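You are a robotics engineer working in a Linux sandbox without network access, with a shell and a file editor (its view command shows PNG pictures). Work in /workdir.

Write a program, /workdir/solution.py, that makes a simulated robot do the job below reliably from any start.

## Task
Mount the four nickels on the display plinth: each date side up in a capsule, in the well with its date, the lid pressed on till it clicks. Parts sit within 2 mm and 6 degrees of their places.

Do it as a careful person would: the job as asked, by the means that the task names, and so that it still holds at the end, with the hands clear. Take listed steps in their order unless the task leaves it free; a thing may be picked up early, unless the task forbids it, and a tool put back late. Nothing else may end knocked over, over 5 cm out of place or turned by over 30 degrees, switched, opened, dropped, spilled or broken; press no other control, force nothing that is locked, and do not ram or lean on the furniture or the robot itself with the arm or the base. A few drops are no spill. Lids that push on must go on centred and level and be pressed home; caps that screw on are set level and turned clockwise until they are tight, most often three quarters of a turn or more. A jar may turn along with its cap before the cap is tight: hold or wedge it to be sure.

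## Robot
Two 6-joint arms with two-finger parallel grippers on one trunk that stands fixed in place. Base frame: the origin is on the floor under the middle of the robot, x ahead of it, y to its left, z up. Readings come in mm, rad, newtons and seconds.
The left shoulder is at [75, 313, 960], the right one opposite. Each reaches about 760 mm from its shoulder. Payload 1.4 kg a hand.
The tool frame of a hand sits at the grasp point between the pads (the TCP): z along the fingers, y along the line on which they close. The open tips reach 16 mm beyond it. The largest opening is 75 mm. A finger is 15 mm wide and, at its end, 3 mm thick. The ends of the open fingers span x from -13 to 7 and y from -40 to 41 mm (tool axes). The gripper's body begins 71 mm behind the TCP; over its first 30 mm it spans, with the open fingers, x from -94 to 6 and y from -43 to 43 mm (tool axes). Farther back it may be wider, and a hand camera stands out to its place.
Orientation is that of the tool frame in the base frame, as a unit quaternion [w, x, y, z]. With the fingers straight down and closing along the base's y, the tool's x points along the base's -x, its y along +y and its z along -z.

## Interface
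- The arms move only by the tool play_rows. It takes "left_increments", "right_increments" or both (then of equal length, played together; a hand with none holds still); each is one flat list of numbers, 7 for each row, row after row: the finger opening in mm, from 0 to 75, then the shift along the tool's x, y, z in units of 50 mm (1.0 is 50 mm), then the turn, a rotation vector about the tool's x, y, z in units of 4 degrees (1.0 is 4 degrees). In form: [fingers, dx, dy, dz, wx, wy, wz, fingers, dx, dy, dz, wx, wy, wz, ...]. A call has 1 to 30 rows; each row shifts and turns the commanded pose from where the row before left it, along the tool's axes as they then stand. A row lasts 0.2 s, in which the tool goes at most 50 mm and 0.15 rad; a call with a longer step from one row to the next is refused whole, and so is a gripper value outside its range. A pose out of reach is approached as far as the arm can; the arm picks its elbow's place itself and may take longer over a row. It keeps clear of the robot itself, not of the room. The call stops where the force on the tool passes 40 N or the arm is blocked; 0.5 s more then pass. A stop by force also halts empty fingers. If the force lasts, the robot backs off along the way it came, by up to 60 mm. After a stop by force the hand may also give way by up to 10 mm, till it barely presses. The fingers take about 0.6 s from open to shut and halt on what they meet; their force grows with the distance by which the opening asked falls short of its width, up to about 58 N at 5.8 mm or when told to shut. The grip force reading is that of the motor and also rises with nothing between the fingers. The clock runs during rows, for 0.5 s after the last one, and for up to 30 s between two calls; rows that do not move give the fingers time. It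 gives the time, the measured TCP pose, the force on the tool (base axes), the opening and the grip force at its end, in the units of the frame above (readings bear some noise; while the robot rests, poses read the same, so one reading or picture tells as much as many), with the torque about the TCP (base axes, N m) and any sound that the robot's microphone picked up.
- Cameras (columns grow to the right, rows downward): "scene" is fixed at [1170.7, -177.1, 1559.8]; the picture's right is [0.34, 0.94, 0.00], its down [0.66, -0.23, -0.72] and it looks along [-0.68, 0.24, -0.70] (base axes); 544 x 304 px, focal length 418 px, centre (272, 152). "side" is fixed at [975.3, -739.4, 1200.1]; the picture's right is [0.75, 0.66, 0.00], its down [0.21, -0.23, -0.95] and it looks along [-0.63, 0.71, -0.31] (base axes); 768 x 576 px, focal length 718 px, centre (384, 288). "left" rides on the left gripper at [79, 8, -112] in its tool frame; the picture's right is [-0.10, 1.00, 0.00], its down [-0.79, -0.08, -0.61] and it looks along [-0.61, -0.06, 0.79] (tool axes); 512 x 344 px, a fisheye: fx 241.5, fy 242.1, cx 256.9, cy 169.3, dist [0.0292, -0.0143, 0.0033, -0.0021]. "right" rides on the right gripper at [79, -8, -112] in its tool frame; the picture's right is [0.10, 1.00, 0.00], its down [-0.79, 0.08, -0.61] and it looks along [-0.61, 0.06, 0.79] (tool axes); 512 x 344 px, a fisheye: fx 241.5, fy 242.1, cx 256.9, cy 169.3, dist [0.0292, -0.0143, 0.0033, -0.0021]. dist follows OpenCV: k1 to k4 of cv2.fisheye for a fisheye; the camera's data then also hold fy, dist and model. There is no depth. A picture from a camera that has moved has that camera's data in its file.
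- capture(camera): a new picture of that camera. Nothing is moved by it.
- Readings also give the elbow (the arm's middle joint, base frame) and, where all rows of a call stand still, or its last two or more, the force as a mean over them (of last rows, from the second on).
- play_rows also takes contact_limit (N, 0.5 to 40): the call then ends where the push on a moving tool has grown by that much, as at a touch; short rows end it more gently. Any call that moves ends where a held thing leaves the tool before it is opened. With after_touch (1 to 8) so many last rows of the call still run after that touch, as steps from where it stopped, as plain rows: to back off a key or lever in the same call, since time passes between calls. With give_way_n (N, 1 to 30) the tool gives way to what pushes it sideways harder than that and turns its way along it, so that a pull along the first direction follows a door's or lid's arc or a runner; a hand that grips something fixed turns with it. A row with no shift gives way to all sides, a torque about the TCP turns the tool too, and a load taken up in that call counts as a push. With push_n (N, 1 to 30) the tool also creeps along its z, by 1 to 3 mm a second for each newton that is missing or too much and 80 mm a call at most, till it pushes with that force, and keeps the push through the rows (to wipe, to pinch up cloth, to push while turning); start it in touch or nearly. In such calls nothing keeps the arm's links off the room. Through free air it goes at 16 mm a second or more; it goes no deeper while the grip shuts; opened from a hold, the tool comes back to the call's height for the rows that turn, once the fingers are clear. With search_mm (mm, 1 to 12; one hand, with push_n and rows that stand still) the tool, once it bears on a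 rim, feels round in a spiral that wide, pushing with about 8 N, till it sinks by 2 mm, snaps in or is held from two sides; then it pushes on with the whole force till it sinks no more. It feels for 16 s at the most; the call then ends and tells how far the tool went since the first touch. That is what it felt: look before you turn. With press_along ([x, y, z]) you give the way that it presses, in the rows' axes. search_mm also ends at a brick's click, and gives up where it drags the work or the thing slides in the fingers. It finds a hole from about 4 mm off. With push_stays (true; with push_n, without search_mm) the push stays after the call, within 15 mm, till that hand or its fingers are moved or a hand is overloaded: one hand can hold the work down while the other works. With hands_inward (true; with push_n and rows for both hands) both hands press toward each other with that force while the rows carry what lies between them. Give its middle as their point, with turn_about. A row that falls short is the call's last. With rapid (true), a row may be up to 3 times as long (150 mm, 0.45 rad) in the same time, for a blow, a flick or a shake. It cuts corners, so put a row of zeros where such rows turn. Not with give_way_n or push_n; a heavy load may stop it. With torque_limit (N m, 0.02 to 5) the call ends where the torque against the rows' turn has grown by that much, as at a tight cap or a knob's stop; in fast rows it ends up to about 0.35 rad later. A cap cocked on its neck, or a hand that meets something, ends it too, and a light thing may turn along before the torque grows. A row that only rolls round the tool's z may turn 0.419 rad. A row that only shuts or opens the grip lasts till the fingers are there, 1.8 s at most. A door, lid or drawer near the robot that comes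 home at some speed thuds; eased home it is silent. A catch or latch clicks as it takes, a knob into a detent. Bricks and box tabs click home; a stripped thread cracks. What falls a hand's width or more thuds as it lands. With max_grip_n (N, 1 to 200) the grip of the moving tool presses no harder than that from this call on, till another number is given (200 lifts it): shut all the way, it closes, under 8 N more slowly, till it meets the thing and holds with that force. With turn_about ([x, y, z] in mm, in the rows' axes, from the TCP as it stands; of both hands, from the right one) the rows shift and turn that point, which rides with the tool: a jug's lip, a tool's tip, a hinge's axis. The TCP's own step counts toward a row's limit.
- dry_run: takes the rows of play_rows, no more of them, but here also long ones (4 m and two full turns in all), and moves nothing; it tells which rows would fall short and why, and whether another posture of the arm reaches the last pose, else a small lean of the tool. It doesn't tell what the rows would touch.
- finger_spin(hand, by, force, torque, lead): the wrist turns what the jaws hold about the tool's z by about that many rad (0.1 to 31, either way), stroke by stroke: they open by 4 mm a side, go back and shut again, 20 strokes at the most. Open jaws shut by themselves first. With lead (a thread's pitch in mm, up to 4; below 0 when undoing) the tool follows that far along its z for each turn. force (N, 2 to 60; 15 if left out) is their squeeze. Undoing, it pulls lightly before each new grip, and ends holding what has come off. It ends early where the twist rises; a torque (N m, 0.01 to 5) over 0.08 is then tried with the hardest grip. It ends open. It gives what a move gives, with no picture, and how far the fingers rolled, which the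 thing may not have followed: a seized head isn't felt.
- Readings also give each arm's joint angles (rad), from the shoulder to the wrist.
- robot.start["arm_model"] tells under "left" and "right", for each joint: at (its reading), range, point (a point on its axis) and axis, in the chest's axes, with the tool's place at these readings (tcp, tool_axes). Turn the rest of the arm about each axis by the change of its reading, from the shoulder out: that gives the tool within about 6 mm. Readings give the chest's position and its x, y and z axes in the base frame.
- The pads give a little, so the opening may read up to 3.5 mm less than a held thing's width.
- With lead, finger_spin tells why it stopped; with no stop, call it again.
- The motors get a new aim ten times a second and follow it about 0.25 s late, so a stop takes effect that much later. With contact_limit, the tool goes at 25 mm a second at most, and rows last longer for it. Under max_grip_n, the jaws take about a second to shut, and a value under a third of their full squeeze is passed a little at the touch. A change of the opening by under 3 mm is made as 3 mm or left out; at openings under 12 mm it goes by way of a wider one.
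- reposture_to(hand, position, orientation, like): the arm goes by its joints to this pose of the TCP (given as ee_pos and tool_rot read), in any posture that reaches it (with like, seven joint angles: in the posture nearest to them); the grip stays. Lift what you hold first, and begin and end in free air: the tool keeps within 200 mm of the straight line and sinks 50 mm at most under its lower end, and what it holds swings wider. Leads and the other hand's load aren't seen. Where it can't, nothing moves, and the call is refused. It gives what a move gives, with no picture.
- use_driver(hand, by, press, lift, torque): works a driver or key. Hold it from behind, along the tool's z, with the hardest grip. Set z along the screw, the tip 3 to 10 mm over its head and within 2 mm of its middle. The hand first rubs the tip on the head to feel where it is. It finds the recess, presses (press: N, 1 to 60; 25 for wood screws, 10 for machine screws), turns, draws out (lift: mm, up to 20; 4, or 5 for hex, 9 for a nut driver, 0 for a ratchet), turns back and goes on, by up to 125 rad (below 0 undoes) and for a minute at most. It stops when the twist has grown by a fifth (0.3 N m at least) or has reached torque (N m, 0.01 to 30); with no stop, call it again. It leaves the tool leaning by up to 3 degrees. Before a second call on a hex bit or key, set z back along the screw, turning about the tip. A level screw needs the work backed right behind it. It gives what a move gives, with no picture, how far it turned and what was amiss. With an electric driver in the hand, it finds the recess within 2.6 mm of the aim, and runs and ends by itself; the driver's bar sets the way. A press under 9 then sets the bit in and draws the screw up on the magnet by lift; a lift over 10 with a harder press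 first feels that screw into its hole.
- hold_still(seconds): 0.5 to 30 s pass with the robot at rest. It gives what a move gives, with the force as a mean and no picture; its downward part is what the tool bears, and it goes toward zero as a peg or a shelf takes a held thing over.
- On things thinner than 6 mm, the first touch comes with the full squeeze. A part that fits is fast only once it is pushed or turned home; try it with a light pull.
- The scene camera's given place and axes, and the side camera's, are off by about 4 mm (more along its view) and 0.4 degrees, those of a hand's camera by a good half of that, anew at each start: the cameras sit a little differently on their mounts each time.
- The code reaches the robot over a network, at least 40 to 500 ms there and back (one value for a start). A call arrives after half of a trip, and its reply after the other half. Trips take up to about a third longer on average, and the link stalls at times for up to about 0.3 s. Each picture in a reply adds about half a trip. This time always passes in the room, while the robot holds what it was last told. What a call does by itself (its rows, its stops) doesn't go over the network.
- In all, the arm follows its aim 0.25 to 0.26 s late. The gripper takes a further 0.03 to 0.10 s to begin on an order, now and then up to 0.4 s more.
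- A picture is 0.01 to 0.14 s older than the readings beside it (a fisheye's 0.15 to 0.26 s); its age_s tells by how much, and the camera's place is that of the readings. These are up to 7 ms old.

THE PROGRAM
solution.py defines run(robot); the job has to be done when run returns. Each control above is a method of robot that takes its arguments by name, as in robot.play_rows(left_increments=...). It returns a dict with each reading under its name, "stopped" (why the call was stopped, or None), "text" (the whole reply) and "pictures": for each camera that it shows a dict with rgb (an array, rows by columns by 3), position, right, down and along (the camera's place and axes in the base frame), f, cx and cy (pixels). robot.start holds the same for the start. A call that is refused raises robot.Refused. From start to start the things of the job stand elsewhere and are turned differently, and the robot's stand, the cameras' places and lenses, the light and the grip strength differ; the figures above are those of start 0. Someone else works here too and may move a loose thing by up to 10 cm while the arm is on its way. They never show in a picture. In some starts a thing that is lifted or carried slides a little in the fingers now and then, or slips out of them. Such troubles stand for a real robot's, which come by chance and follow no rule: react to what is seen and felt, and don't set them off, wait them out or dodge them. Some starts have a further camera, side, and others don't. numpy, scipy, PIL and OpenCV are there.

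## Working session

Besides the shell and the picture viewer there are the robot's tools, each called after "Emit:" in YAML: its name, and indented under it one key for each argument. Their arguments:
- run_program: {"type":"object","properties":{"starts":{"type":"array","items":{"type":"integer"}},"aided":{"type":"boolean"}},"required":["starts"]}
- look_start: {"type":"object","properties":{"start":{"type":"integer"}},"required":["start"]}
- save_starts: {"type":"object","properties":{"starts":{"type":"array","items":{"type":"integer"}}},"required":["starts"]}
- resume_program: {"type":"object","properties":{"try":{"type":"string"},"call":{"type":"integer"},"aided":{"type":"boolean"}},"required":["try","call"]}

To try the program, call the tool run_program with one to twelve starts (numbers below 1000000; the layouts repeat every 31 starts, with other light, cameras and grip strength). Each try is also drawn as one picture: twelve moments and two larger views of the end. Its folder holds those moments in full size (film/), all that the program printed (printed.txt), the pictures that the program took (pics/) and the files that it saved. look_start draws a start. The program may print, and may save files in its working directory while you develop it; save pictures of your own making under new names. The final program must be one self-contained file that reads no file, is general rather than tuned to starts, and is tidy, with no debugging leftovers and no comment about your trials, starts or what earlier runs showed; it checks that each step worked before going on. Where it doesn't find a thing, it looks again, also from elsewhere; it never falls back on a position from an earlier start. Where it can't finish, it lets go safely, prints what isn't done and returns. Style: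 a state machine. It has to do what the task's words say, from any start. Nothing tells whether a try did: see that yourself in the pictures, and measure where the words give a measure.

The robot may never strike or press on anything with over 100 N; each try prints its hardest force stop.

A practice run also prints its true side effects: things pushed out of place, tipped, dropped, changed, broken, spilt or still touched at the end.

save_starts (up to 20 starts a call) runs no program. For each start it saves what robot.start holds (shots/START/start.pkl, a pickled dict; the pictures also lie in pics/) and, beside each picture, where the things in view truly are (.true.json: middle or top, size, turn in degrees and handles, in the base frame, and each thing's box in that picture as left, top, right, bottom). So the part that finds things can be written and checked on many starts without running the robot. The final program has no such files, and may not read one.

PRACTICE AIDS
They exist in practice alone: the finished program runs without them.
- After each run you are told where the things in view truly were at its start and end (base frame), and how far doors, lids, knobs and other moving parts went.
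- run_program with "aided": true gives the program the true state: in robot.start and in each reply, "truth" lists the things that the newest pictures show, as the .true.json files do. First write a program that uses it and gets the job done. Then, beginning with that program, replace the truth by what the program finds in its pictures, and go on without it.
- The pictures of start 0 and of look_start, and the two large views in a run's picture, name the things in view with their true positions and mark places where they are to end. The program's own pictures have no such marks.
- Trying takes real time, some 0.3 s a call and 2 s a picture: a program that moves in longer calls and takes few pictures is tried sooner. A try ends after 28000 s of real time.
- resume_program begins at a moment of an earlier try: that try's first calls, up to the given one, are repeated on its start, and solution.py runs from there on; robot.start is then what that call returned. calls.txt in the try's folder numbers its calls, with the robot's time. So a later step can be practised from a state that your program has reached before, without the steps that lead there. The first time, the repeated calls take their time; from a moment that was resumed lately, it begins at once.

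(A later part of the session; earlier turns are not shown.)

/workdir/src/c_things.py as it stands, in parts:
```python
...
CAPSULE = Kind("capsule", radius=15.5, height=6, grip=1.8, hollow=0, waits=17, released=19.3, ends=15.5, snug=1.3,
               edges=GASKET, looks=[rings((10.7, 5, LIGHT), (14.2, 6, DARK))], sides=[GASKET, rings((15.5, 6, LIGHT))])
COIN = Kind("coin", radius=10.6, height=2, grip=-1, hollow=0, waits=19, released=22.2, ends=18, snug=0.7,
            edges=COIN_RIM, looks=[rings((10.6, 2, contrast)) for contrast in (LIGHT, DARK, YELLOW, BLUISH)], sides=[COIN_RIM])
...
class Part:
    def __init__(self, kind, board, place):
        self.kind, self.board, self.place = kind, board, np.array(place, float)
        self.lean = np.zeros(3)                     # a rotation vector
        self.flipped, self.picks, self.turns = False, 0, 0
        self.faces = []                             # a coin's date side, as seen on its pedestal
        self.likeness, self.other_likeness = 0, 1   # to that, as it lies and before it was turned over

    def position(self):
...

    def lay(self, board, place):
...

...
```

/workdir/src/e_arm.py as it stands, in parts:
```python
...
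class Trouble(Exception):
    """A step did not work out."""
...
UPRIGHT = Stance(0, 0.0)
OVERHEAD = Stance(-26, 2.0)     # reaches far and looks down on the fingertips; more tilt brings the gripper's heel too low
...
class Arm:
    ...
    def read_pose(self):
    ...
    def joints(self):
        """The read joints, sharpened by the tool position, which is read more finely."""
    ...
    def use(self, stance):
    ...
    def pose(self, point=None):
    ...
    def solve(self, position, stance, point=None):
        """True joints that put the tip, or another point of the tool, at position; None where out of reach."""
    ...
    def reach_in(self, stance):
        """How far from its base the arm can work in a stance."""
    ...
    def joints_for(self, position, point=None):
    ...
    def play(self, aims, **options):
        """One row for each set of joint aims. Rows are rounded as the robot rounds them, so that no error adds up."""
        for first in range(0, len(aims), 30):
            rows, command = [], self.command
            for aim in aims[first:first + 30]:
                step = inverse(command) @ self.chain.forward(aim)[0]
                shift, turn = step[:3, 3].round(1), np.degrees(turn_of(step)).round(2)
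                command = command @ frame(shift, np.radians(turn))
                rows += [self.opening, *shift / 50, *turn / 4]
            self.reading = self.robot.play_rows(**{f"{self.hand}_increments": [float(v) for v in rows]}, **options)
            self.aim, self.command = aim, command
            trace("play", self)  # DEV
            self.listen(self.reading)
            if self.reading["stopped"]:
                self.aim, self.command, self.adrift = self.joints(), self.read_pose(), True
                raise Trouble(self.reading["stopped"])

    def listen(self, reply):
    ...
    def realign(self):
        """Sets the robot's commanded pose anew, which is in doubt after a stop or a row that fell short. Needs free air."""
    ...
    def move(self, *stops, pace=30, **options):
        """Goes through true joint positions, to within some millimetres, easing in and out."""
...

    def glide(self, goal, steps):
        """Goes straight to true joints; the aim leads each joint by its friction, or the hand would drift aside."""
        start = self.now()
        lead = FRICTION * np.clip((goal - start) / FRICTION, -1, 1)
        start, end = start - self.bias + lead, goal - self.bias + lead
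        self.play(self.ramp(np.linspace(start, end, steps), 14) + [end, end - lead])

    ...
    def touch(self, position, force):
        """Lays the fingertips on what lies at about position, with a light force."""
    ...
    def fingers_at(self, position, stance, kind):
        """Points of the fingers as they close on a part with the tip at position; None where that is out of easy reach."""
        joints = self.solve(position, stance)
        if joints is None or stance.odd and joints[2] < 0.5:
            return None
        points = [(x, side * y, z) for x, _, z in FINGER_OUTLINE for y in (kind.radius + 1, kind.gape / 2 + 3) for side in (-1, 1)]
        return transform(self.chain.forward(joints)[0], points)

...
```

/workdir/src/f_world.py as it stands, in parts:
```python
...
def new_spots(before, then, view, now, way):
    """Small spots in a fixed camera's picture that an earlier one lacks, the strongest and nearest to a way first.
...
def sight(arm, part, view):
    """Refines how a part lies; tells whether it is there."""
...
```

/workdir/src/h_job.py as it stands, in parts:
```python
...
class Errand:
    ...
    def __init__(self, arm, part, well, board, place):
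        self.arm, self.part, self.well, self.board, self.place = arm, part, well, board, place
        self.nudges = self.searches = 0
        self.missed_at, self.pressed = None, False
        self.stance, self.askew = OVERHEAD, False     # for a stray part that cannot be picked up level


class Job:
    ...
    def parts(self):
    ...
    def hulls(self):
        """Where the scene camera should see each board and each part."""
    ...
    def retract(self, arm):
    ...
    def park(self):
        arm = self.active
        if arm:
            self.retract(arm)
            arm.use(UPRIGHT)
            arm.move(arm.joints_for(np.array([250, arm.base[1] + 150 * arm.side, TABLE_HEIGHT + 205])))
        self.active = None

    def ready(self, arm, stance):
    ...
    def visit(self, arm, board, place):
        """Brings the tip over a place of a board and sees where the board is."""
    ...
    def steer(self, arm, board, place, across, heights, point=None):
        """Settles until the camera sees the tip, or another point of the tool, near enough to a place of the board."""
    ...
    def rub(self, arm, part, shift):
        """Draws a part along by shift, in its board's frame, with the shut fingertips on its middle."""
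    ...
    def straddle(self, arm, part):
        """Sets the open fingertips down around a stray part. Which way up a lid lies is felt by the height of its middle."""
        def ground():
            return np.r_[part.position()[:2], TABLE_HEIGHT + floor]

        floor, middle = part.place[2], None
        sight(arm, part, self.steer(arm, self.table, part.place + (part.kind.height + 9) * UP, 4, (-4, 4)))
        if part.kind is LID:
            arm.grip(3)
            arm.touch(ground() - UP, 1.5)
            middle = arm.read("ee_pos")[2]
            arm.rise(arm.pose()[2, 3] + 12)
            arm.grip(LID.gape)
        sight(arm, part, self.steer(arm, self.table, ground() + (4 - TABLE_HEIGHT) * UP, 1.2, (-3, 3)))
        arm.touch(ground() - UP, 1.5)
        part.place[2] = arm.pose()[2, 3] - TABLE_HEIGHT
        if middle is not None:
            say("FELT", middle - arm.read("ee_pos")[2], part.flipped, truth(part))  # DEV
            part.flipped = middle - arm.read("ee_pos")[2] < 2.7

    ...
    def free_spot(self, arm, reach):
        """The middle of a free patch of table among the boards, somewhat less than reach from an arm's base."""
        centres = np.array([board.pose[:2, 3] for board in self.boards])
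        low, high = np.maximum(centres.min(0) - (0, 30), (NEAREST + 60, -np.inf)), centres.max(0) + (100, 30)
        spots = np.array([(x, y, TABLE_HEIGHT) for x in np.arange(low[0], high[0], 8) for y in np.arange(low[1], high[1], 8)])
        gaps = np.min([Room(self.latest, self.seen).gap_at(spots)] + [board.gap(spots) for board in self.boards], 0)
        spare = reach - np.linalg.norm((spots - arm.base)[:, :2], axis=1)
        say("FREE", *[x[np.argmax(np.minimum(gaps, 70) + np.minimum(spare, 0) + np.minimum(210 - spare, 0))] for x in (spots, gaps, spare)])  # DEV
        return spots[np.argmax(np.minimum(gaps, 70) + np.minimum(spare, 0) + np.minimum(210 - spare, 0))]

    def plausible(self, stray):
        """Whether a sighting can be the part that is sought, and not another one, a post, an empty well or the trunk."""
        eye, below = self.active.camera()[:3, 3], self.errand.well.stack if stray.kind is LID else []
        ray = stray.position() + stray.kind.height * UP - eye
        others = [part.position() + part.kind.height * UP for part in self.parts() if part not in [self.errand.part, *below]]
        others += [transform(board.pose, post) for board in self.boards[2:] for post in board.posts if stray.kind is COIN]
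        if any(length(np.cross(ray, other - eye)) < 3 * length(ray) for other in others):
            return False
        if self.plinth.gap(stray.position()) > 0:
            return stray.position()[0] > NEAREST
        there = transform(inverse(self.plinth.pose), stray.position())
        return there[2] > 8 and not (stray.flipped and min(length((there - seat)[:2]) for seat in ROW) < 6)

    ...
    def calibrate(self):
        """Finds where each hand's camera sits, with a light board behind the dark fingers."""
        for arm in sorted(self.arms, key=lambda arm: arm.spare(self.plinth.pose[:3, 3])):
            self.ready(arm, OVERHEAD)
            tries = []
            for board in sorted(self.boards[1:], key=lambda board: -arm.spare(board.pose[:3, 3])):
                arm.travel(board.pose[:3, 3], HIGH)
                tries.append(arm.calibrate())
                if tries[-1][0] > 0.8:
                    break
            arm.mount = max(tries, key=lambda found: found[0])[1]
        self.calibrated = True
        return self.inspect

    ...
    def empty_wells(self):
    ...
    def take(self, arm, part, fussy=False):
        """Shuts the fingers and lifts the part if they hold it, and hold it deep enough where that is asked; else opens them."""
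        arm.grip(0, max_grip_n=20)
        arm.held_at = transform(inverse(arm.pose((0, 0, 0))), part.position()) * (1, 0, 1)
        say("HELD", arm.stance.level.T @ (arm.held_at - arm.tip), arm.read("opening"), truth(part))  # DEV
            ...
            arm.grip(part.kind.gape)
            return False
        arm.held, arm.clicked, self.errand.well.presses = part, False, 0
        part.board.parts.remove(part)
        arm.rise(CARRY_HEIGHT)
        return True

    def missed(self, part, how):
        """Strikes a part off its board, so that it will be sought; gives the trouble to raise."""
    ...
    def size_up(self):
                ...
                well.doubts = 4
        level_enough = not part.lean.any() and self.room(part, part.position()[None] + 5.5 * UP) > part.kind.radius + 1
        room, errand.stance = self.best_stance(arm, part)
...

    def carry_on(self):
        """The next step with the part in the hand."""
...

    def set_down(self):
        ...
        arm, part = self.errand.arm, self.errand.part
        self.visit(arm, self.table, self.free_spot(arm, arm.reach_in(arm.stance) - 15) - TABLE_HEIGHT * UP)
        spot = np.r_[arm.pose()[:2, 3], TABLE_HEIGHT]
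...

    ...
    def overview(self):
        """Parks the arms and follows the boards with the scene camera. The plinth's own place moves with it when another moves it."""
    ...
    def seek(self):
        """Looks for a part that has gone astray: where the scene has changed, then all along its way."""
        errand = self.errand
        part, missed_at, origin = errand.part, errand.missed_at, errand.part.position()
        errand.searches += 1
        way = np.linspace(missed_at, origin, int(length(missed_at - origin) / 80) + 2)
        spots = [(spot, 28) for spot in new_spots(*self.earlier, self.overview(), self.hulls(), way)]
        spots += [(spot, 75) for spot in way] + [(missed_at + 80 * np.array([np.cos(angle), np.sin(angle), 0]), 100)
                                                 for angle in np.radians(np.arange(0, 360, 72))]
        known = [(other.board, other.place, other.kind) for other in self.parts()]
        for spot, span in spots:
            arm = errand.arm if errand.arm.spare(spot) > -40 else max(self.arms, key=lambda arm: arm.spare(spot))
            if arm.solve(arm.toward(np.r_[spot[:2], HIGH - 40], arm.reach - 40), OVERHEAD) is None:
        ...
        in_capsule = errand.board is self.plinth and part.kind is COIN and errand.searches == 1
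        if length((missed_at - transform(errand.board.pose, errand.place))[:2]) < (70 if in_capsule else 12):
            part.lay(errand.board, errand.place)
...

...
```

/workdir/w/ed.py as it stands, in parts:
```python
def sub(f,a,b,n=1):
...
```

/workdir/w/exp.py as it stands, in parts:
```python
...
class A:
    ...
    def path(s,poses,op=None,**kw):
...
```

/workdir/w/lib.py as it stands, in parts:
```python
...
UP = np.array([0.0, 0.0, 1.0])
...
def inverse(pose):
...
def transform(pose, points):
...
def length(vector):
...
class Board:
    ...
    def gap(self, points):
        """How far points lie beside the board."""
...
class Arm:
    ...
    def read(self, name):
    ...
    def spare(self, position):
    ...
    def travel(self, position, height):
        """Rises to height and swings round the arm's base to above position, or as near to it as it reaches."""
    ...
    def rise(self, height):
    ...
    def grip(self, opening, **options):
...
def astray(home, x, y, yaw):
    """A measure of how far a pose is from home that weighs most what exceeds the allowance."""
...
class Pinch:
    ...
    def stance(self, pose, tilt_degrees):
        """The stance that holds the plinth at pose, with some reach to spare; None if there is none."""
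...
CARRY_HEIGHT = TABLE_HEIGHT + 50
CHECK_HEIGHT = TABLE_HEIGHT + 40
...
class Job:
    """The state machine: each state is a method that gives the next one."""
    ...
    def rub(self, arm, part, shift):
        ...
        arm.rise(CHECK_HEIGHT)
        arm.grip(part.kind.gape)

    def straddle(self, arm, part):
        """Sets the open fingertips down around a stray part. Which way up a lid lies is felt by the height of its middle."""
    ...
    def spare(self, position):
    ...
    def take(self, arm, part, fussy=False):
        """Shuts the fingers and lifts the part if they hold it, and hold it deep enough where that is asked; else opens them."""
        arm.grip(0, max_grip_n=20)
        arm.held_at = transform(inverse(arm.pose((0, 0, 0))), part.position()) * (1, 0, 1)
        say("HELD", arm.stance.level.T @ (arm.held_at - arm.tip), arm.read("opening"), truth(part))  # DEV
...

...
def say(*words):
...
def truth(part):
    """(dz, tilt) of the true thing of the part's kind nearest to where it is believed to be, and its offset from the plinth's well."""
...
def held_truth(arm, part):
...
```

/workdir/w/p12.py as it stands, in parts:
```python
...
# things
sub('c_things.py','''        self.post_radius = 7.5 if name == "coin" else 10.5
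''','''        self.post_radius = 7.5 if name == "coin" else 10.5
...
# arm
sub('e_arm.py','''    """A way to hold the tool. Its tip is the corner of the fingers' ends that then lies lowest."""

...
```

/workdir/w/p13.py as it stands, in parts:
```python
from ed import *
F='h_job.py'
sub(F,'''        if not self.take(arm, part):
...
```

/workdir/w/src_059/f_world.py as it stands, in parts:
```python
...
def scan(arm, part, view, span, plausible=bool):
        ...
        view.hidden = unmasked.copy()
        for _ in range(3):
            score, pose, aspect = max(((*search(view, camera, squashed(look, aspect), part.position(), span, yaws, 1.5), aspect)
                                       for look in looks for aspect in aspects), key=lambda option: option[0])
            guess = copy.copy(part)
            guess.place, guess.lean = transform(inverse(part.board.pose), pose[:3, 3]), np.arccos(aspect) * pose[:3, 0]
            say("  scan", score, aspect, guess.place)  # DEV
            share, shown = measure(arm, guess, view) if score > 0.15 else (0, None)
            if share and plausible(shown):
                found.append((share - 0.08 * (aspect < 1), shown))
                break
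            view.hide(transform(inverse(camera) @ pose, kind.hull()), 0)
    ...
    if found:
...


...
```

```bash
cd /workdir; cp -r src w/src_060; cd w; cat > p61.py <<'E'
from ed import *
# rows that fall short
sub('e_arm.py','''            if self.reading["stopped"]:
                self.aim, self.command, self.adrift = self.joints(), self.read_pose(), True
                raise Trouble(self.reading["stopped"])
''','''            if self.reading["stopped"] or "hand out of reach" in self.reading["text"]:
                self.aim, self.command, self.adrift = self.joints(), self.read_pose(), True
                raise Trouble(self.reading["stopped"] or f"the {self.hand} arm falls short")
''')
sub('e_arm.py','''    def glide(self, goal, steps):''','''    def swing_aside(self):
        self.use(UPRIGHT)
        self.move(self.joints_for(np.array([250, self.base[1] + 150 * self.side, TABLE_HEIGHT + 205])))

    def glide(self, goal, steps):''')
sub('h_job.py','''        arm = self.active
        if arm:
            self.retract(arm)
            arm.use(UPRIGHT)
            arm.move(arm.joints_for(np.array([250, arm.base[1] + 150 * arm.side, TABLE_HEIGHT + 205])))
        self.active = None
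''','''        if self.active:
            self.retract(self.active)
            self.active.swing_aside()
        self.active = None
''')
sub('h_job.py','''        """Finds where each hand's camera sits, with a light board behind the dark fingers."""
''','''        """Finds where each hand's camera sits, with a light board behind the dark fingers."""
        for arm in self.arms:
            arm.realign()
            arm.swing_aside()
''')
sub('e_arm.py','''        if joints is None or stance.odd and joints[2] < 0.5:
''','''        if joints is None or stance.odd and (joints[2] < 0.5 or self.solve(position + 30 * UP, stance) is None):
''')
# free spots well within reach
sub('h_job.py','''        say("FREE", *[x[np.argmax(np.minimum(gaps, 70) + np.minimum(spare, 0) + np.minimum(210 - spare, 0))] for x in (spots, gaps, spare)])  # DEV
        return spots[np.argmax(np.minimum(gaps, 70) + np.minimum(spare, 0) + np.minimum(210 - spare, 0))]
''','''        return spots[np.argmax(np.minimum(gaps, 70) + 3 * np.minimum(spare, 0) + np.minimum(210 - spare, 0))]
''')
sub('h_job.py','''self.free_spot(arm, arm.reach_in(arm.stance) - 15)''','''self.free_spot(arm, min(arm.reach_in(arm.stance), arm.reach - 30) - 15)''')
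# straddle
sub('h_job.py','''        sight(arm, part, self.steer(arm, self.table, ground() + (4 - TABLE_HEIGHT) * UP, 1.2, (-3, 3)))
        arm.touch(ground() - UP, 1.5)
        part.place[2] = arm.pose()[2, 3] - TABLE_HEIGHT
''','''        for _ in range(3):
            sight(arm, part, self.steer(arm, self.table, ground() + lead + (4 - TABLE_HEIGHT) * UP, 1.2, (-3, 3)))
            arm.touch(ground() + lead - UP, 1.5)
            part.place[2] = floor = arm.pose()[2, 3] - TABLE_HEIGHT
            drift = arm.pose()[:3, 3] - part.position()
            say("DRIFT", drift, drift @ arm.pose()[:3, 0])  # DEV
            if abs(drift @ arm.pose()[:3, 0]) < (2.3 if part.kind is COIN else 3.5):
                break
            lead = lead - 0.4 * drift
''')
sub('h_job.py','''floor, middle = part.place[2], None''','''floor, middle, lead = part.place[2], None, np.zeros(3)''')
# plausible
sub('h_job.py','''        others = [part.position() + part.kind.height * UP for part in self.parts() if part not in [self.errand.part, *below]]
        others += [transform(board.pose, post) for board in self.boards[2:] for post in board.posts if stray.kind is COIN]
        if any(length(np.cross(ray, other - eye)) < 3 * length(ray) for other in others):
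''','''        others = [(part.position() + part.kind.height * UP, 3 + max(part.kind.radius - stray.kind.radius, 0))
                  for part in self.parts() if part not in [self.errand.part, *below]]
        others += [(transform(board.pose, post), 3) for board in self.boards[2:] for post in board.posts if stray.kind is COIN]
        if any(length(np.cross(ray, other - eye)) < within * length(ray) for other, within in others):
''')
# trail
sub('c_things.py','''        self.faces = []  ''','''        self.trail = []                             # where it may have got to since it was last taken up
        self.faces = []  ''')
sub('h_job.py','''        arm.held, arm.clicked, self.errand.well.presses = part, False, 0
''','''        arm.held, arm.clicked, part.trail, self.errand.well.presses = part, False, [], 0
''')
sub('h_job.py','''        part, missed_at, origin = errand.part, errand.missed_at, errand.part.position()
        errand.searches += 1
        way = np.linspace(missed_at, origin, int(length(missed_at - origin) / 80) + 2)
        spots = [(spot, 28) for spot in new_spots(*self.earlier, self.overview(), self.hulls(), way)]
        spots += [(spot, 75) for spot in way] + [(missed_at + 80 * np.array([np.cos(angle), np.sin(angle), 0]), 100)
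                                                 for angle in np.radians(np.arange(0, 360, 72))]
        known = [(other.board, other.place, other.kind) for other in self.parts()]
        for spot, span in spots:
''','''        part, missed_at = errand.part, errand.missed_at
        errand.searches += 1
        part.trail += list(np.linspace(missed_at, part.position(), int(length(missed_at - part.position()) / 80) + 2))
        known = [(other.board, other.place, other.kind) for other in self.parts()]
        for spot, span in self.hiding_places(part, missed_at):
''')
sub('h_job.py','''        if length((missed_at - transform(errand.board.pose, errand.place))[:2]) < (70 if in_capsule else 12):''','''        if length((part.trail[0] - transform(errand.board.pose, errand.place))[:2]) < (70 if in_capsule else 12):''')
sub('h_job.py','''    def plausible(self, stray):''','''    def hiding_places(self, part, missed_at):
        """Where to look for a part, and how far around: where the scene has changed, along its trail, and about where it was lost."""
        changed = new_spots(*self.earlier, self.overview(), self.hulls(), np.array(part.trail))
        ring = part.trail[0] + 80 * np.array([(np.cos(angle), np.sin(angle), 0) for angle in np.radians(range(0, 360, 72))])
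        along = [missed_at]
        for spot in part.trail:
            if min(length((spot - other)[:2]) for other in along) > 25:
                along.append(spot)
        return [(spot, span) for spots, span in ((changed, 28), (along, 75), (ring, 100)) for spot in spots]

    def plausible(self, stray):''')
sub('h_job.py','''"""Looks for a part that has gone astray: where the scene has changed, then all along its way."""''','''"""Looks for a part that has gone astray."""''')
# a coin in an empty well
sub('h_job.py','''        level_enough = not part.lean''','''        for well in self.empty_wells() if part.kind is COIN else ():
            there = transform(inverse(self.plinth.pose), spot)
            if length((there - well.seat)[:2]) < 6.5:
                errand.hollow = well.seat + CAPSULE.ends * UP
                return self.fish
        level_enough = not part.lean''')
sub('h_job.py','''    def carry_on(self):''','''    def fish(self):
        """Takes a coin out of an empty well. It is rubbed to the middle, where the fingertips just fit beside it."""
        arm, coin, middle = self.errand.arm, self.errand.part, self.errand.hollow
        self.table.parts.remove(coin)
        coin.lay(self.plinth, np.r_[transform(inverse(self.plinth.pose), coin.position())[:2], middle[2]])
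        for _ in range(4):
            sight(arm, coin, self.visit(arm, self.plinth, middle))
            say("FISH", middle - coin.place, truth(coin))  # DEV
            if length(middle - coin.place) < 1.2:
                break
            self.rub(arm, coin, 0.7 * (middle - coin.place))
            coin.place = (coin.place + middle) / 2
        arm.opening, self.errand.askew = 2 * COIN.radius + 2.8, True
        self.steer(arm, self.plinth, middle + 12 * UP, 3, (-3, 3))
        self.steer(arm, self.plinth, (middle + coin.place) / 2 + 4 * UP, 0.6, (-1.5, 1))
        arm.touch(coin.position() - UP, 1.5)
        say("DOWN", arm.pose()[:3, 3] - coin.position())  # DEV
        if not self.take(arm, coin):
            raise self.missed(coin, "is not gripped")
        return self.set_down

    def carry_on(self):''')
sub('h_job.py','''        self.stance, self.askew = OVERHEAD, False     # for a stray part that cannot be picked up level
''','''        self.stance, self.askew = OVERHEAD, False     # for a stray part that cannot be picked up level
        self.hollow = None                            # the floor of an empty well that it has fallen into
''')
E
python p61.py; cat ed.py | head -30; grep -n "def scan" -A3 ../src/f_world.py | head; grep -n "def search" -A28 ../src/b_vision.py
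```

```text
def sub(f,a,b,n=1):
    f='/workdir/src/'+f; s=open(f).read()
    assert s.count(a)>=1,(f,a)
    assert n==0 or s.count(a)==n,(f,a,s.count(a))
    open(f,'w').write(s.replace(a,b))
def between(f,a,b,new):
    f='/workdir/src/'+f; s=open(f).read()
    i=s.index(a); j=s.index(b,i) if b else len(s)
    open(f,'w').write(s[:i]+new+s[j:])
195:def scan(arm, part, view, span, plausible=bool):
196-    """Searches for a part within span of its place, and takes it to lie as it shows best; tells whether it does."""
197-    kind, found = part.kind, []
198-    rounds = [(kind.looks, [1], [0])]
147:def search(view, camera, model, centre, span, yaws, cell, tried=()):
148-    """The score and the best level pose of a model within span of centre, off the places tried. Missing edges count against."""
149-    size = fft.next_fast_len(int(2 * (span + np.abs(model[:, :2]).max() + 20) / cell))
150-    axis = (np.arange(2 * size) - size) * cell / 2
151-    x, y = np.meshgrid(axis, axis, indexing="ij")
152-    layers = []
153-    for group in np.unique(model[:, 10]):
154-        edges = model[model[:, 10] == group]
155-        ground = np.stack([x, y, np.full_like(x, edges[:, 2].mean())], -1) + centre
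156-        pixels = view.project(transform(inverse(camera), ground))
157-        order, shown = 1 if edges[0, 6:9].any() else 2, view.shows(pixels[::2, ::2])
158-        layers.append((fft.fft2((slopes(view.sample(pixels), edges[0, 6:9]) * shown).astype(np.complex64)), edges, order))
159-    layers.append((fft.fft2(shown.astype(np.complex64)), model, 0))
160-    allowed = np.all([np.hypot(x, y) <= span] + [np.hypot(x + centre[0] - place[0], y + centre[1] - place[1]) > 6 for place in tried], 0)[::2, ::2]
161-    best = (-np.inf, None)
162-    for yaw in yaws:
163-        total = 0
164-        for spectrum, edges, order in layers:
165-            place = (edges[:, 0] + 1j * edges[:, 1]) * np.exp(1j * yaw) / cell
166-            kernel = np.zeros((size, size), np.complex64)
167-            np.add.at(kernel, (place.real.round().astype(int), place.imag.round().astype(int)),
168-                      ((edges[:, 4] - 1j * edges[:, 3]) * np.exp(1j * yaw)) ** order if order else -0.2)
169-            total = total + spectrum * np.conj(fft.fft2(kernel))
170-        score = np.where(allowed, fft.ifft2(total).real, -len(model)) / len(model)
171-        i, j = np.unravel_index(score.argmax(), score.shape)
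172-        if score[i, j] > best[0]:
173-            best = (float(score[i, j]), frame(np.add(centre, (axis[2 * i], axis[2 * j], 0)), yaw * UP))
174-    return best
```

```bash
cd /workdir/w; cat > p61b.py <<'E'
from ed import *
sub('h_job.py','''        arm.grip(0, max_grip_n=20)
        arm.held_at''','''        gape = arm.opening
        arm.grip(0, max_grip_n=20)
        arm.held_at''')
sub('h_job.py','''> 2:
            arm.grip(part.kind.gape)
            return False''','''> 2:
            arm.grip(gape)
            return False''')
sub('h_job.py','''        if not self.take(arm, coin):
            raise''','''        if not self.take(arm, coin):
            arm.rise(CHECK_HEIGHT)
            raise''')
E
python p61b.py; cat > hook_drops.py <<'E'
MAXT=40
import lib
rnd=np.random.default_rng(int(abs(job.arms[0].read('ee_pos')[0])*100)+2)
def my_inject(job):
    e=job.errand;a=e.arm;p=e.part
    if e.board is not job.plinth: return 0
    if not hasattr(p,'left'):
        p.left=3 if p.kind is COIN else int(rnd.random()<0.5);p.source=a.pose()[:3,3]
    else: say("REGAINED",held_truth(a,p));job.setbacks=p.picks=p.turns=0;p.other_likeness=1;job.mirages=[]
    if not p.left: return 0
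    p.left-=1
    start=p.source;goal=transform(e.board.pose,e.place);h=CARRY_HEIGHT
    ws=[transform(job.plinth.pose,w.seat) for w in job.empty_wells()];ws=[w for w in ws if a.spare(w)>0]
    if p.kind is COIN and p.left==1 and ws:
        q=ws[rnd.integers(len(ws))]+rnd.normal(0,2.5,3)*(1,1,0)
        job.visit(a,job.plinth,transform(inverse(job.plinth.pose),q))
        say("INJECT well");job.steer(a,job.plinth,transform(inverse(job.plinth.pose),q)+26*UP,2,(-3,3),a.held_at);a.grip(p.kind.gape)
        raise Trouble("drop")
    if rnd.random()<0.3: q=start+rnd.normal(0,9,3);h-=8
    else:
        for _ in range(100):
            s=rnd.uniform(0.05,1);q=start*(1-s)+goal*s+rnd.normal(0,6,3)
            if min(b.gap(q) for b in job.boards)<20 and length((q-goal)[:2])>12 and a.spare(q)>0:break
    near=min(job.boards,key=lambda b:b.gap(q))
    say("INJECT",e.part.kind.name,near.name,transform(inverse(near.pose),q)[:2].round())
    a.travel(q,h);a.grip(e.part.kind.gape)
    raise Trouble("drop")
lib.inject=my_inject
import builtins
def print(*a):
    if 'drop' not in a: builtins.print(*[str(x)[:44] for x in a],end='; ')
def stop(job,state): return job.robot.calls>400 and state.__name__=='put' or job.robot.calls>470
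lib.Job.report=lambda s:None
E
cp hook_drops.py hook.py; cd ..; sh w/mk.sh; python -c "
import sys;sys.path.insert(0,'w');import lib"; python w/final.py; python w/lint.py solution.py; cp solution.py w/sol_061.py; sh w/mk.sh
```

```text
unknown attrs ['Refused', '__name__', 'as_matrix', 'as_quat', 'as_rotvec', 'at', 'capture', 'lstsq', 'norm', 'pinv', 'play_rows', 'reposture_to', 'svd']
unused ['run']
```

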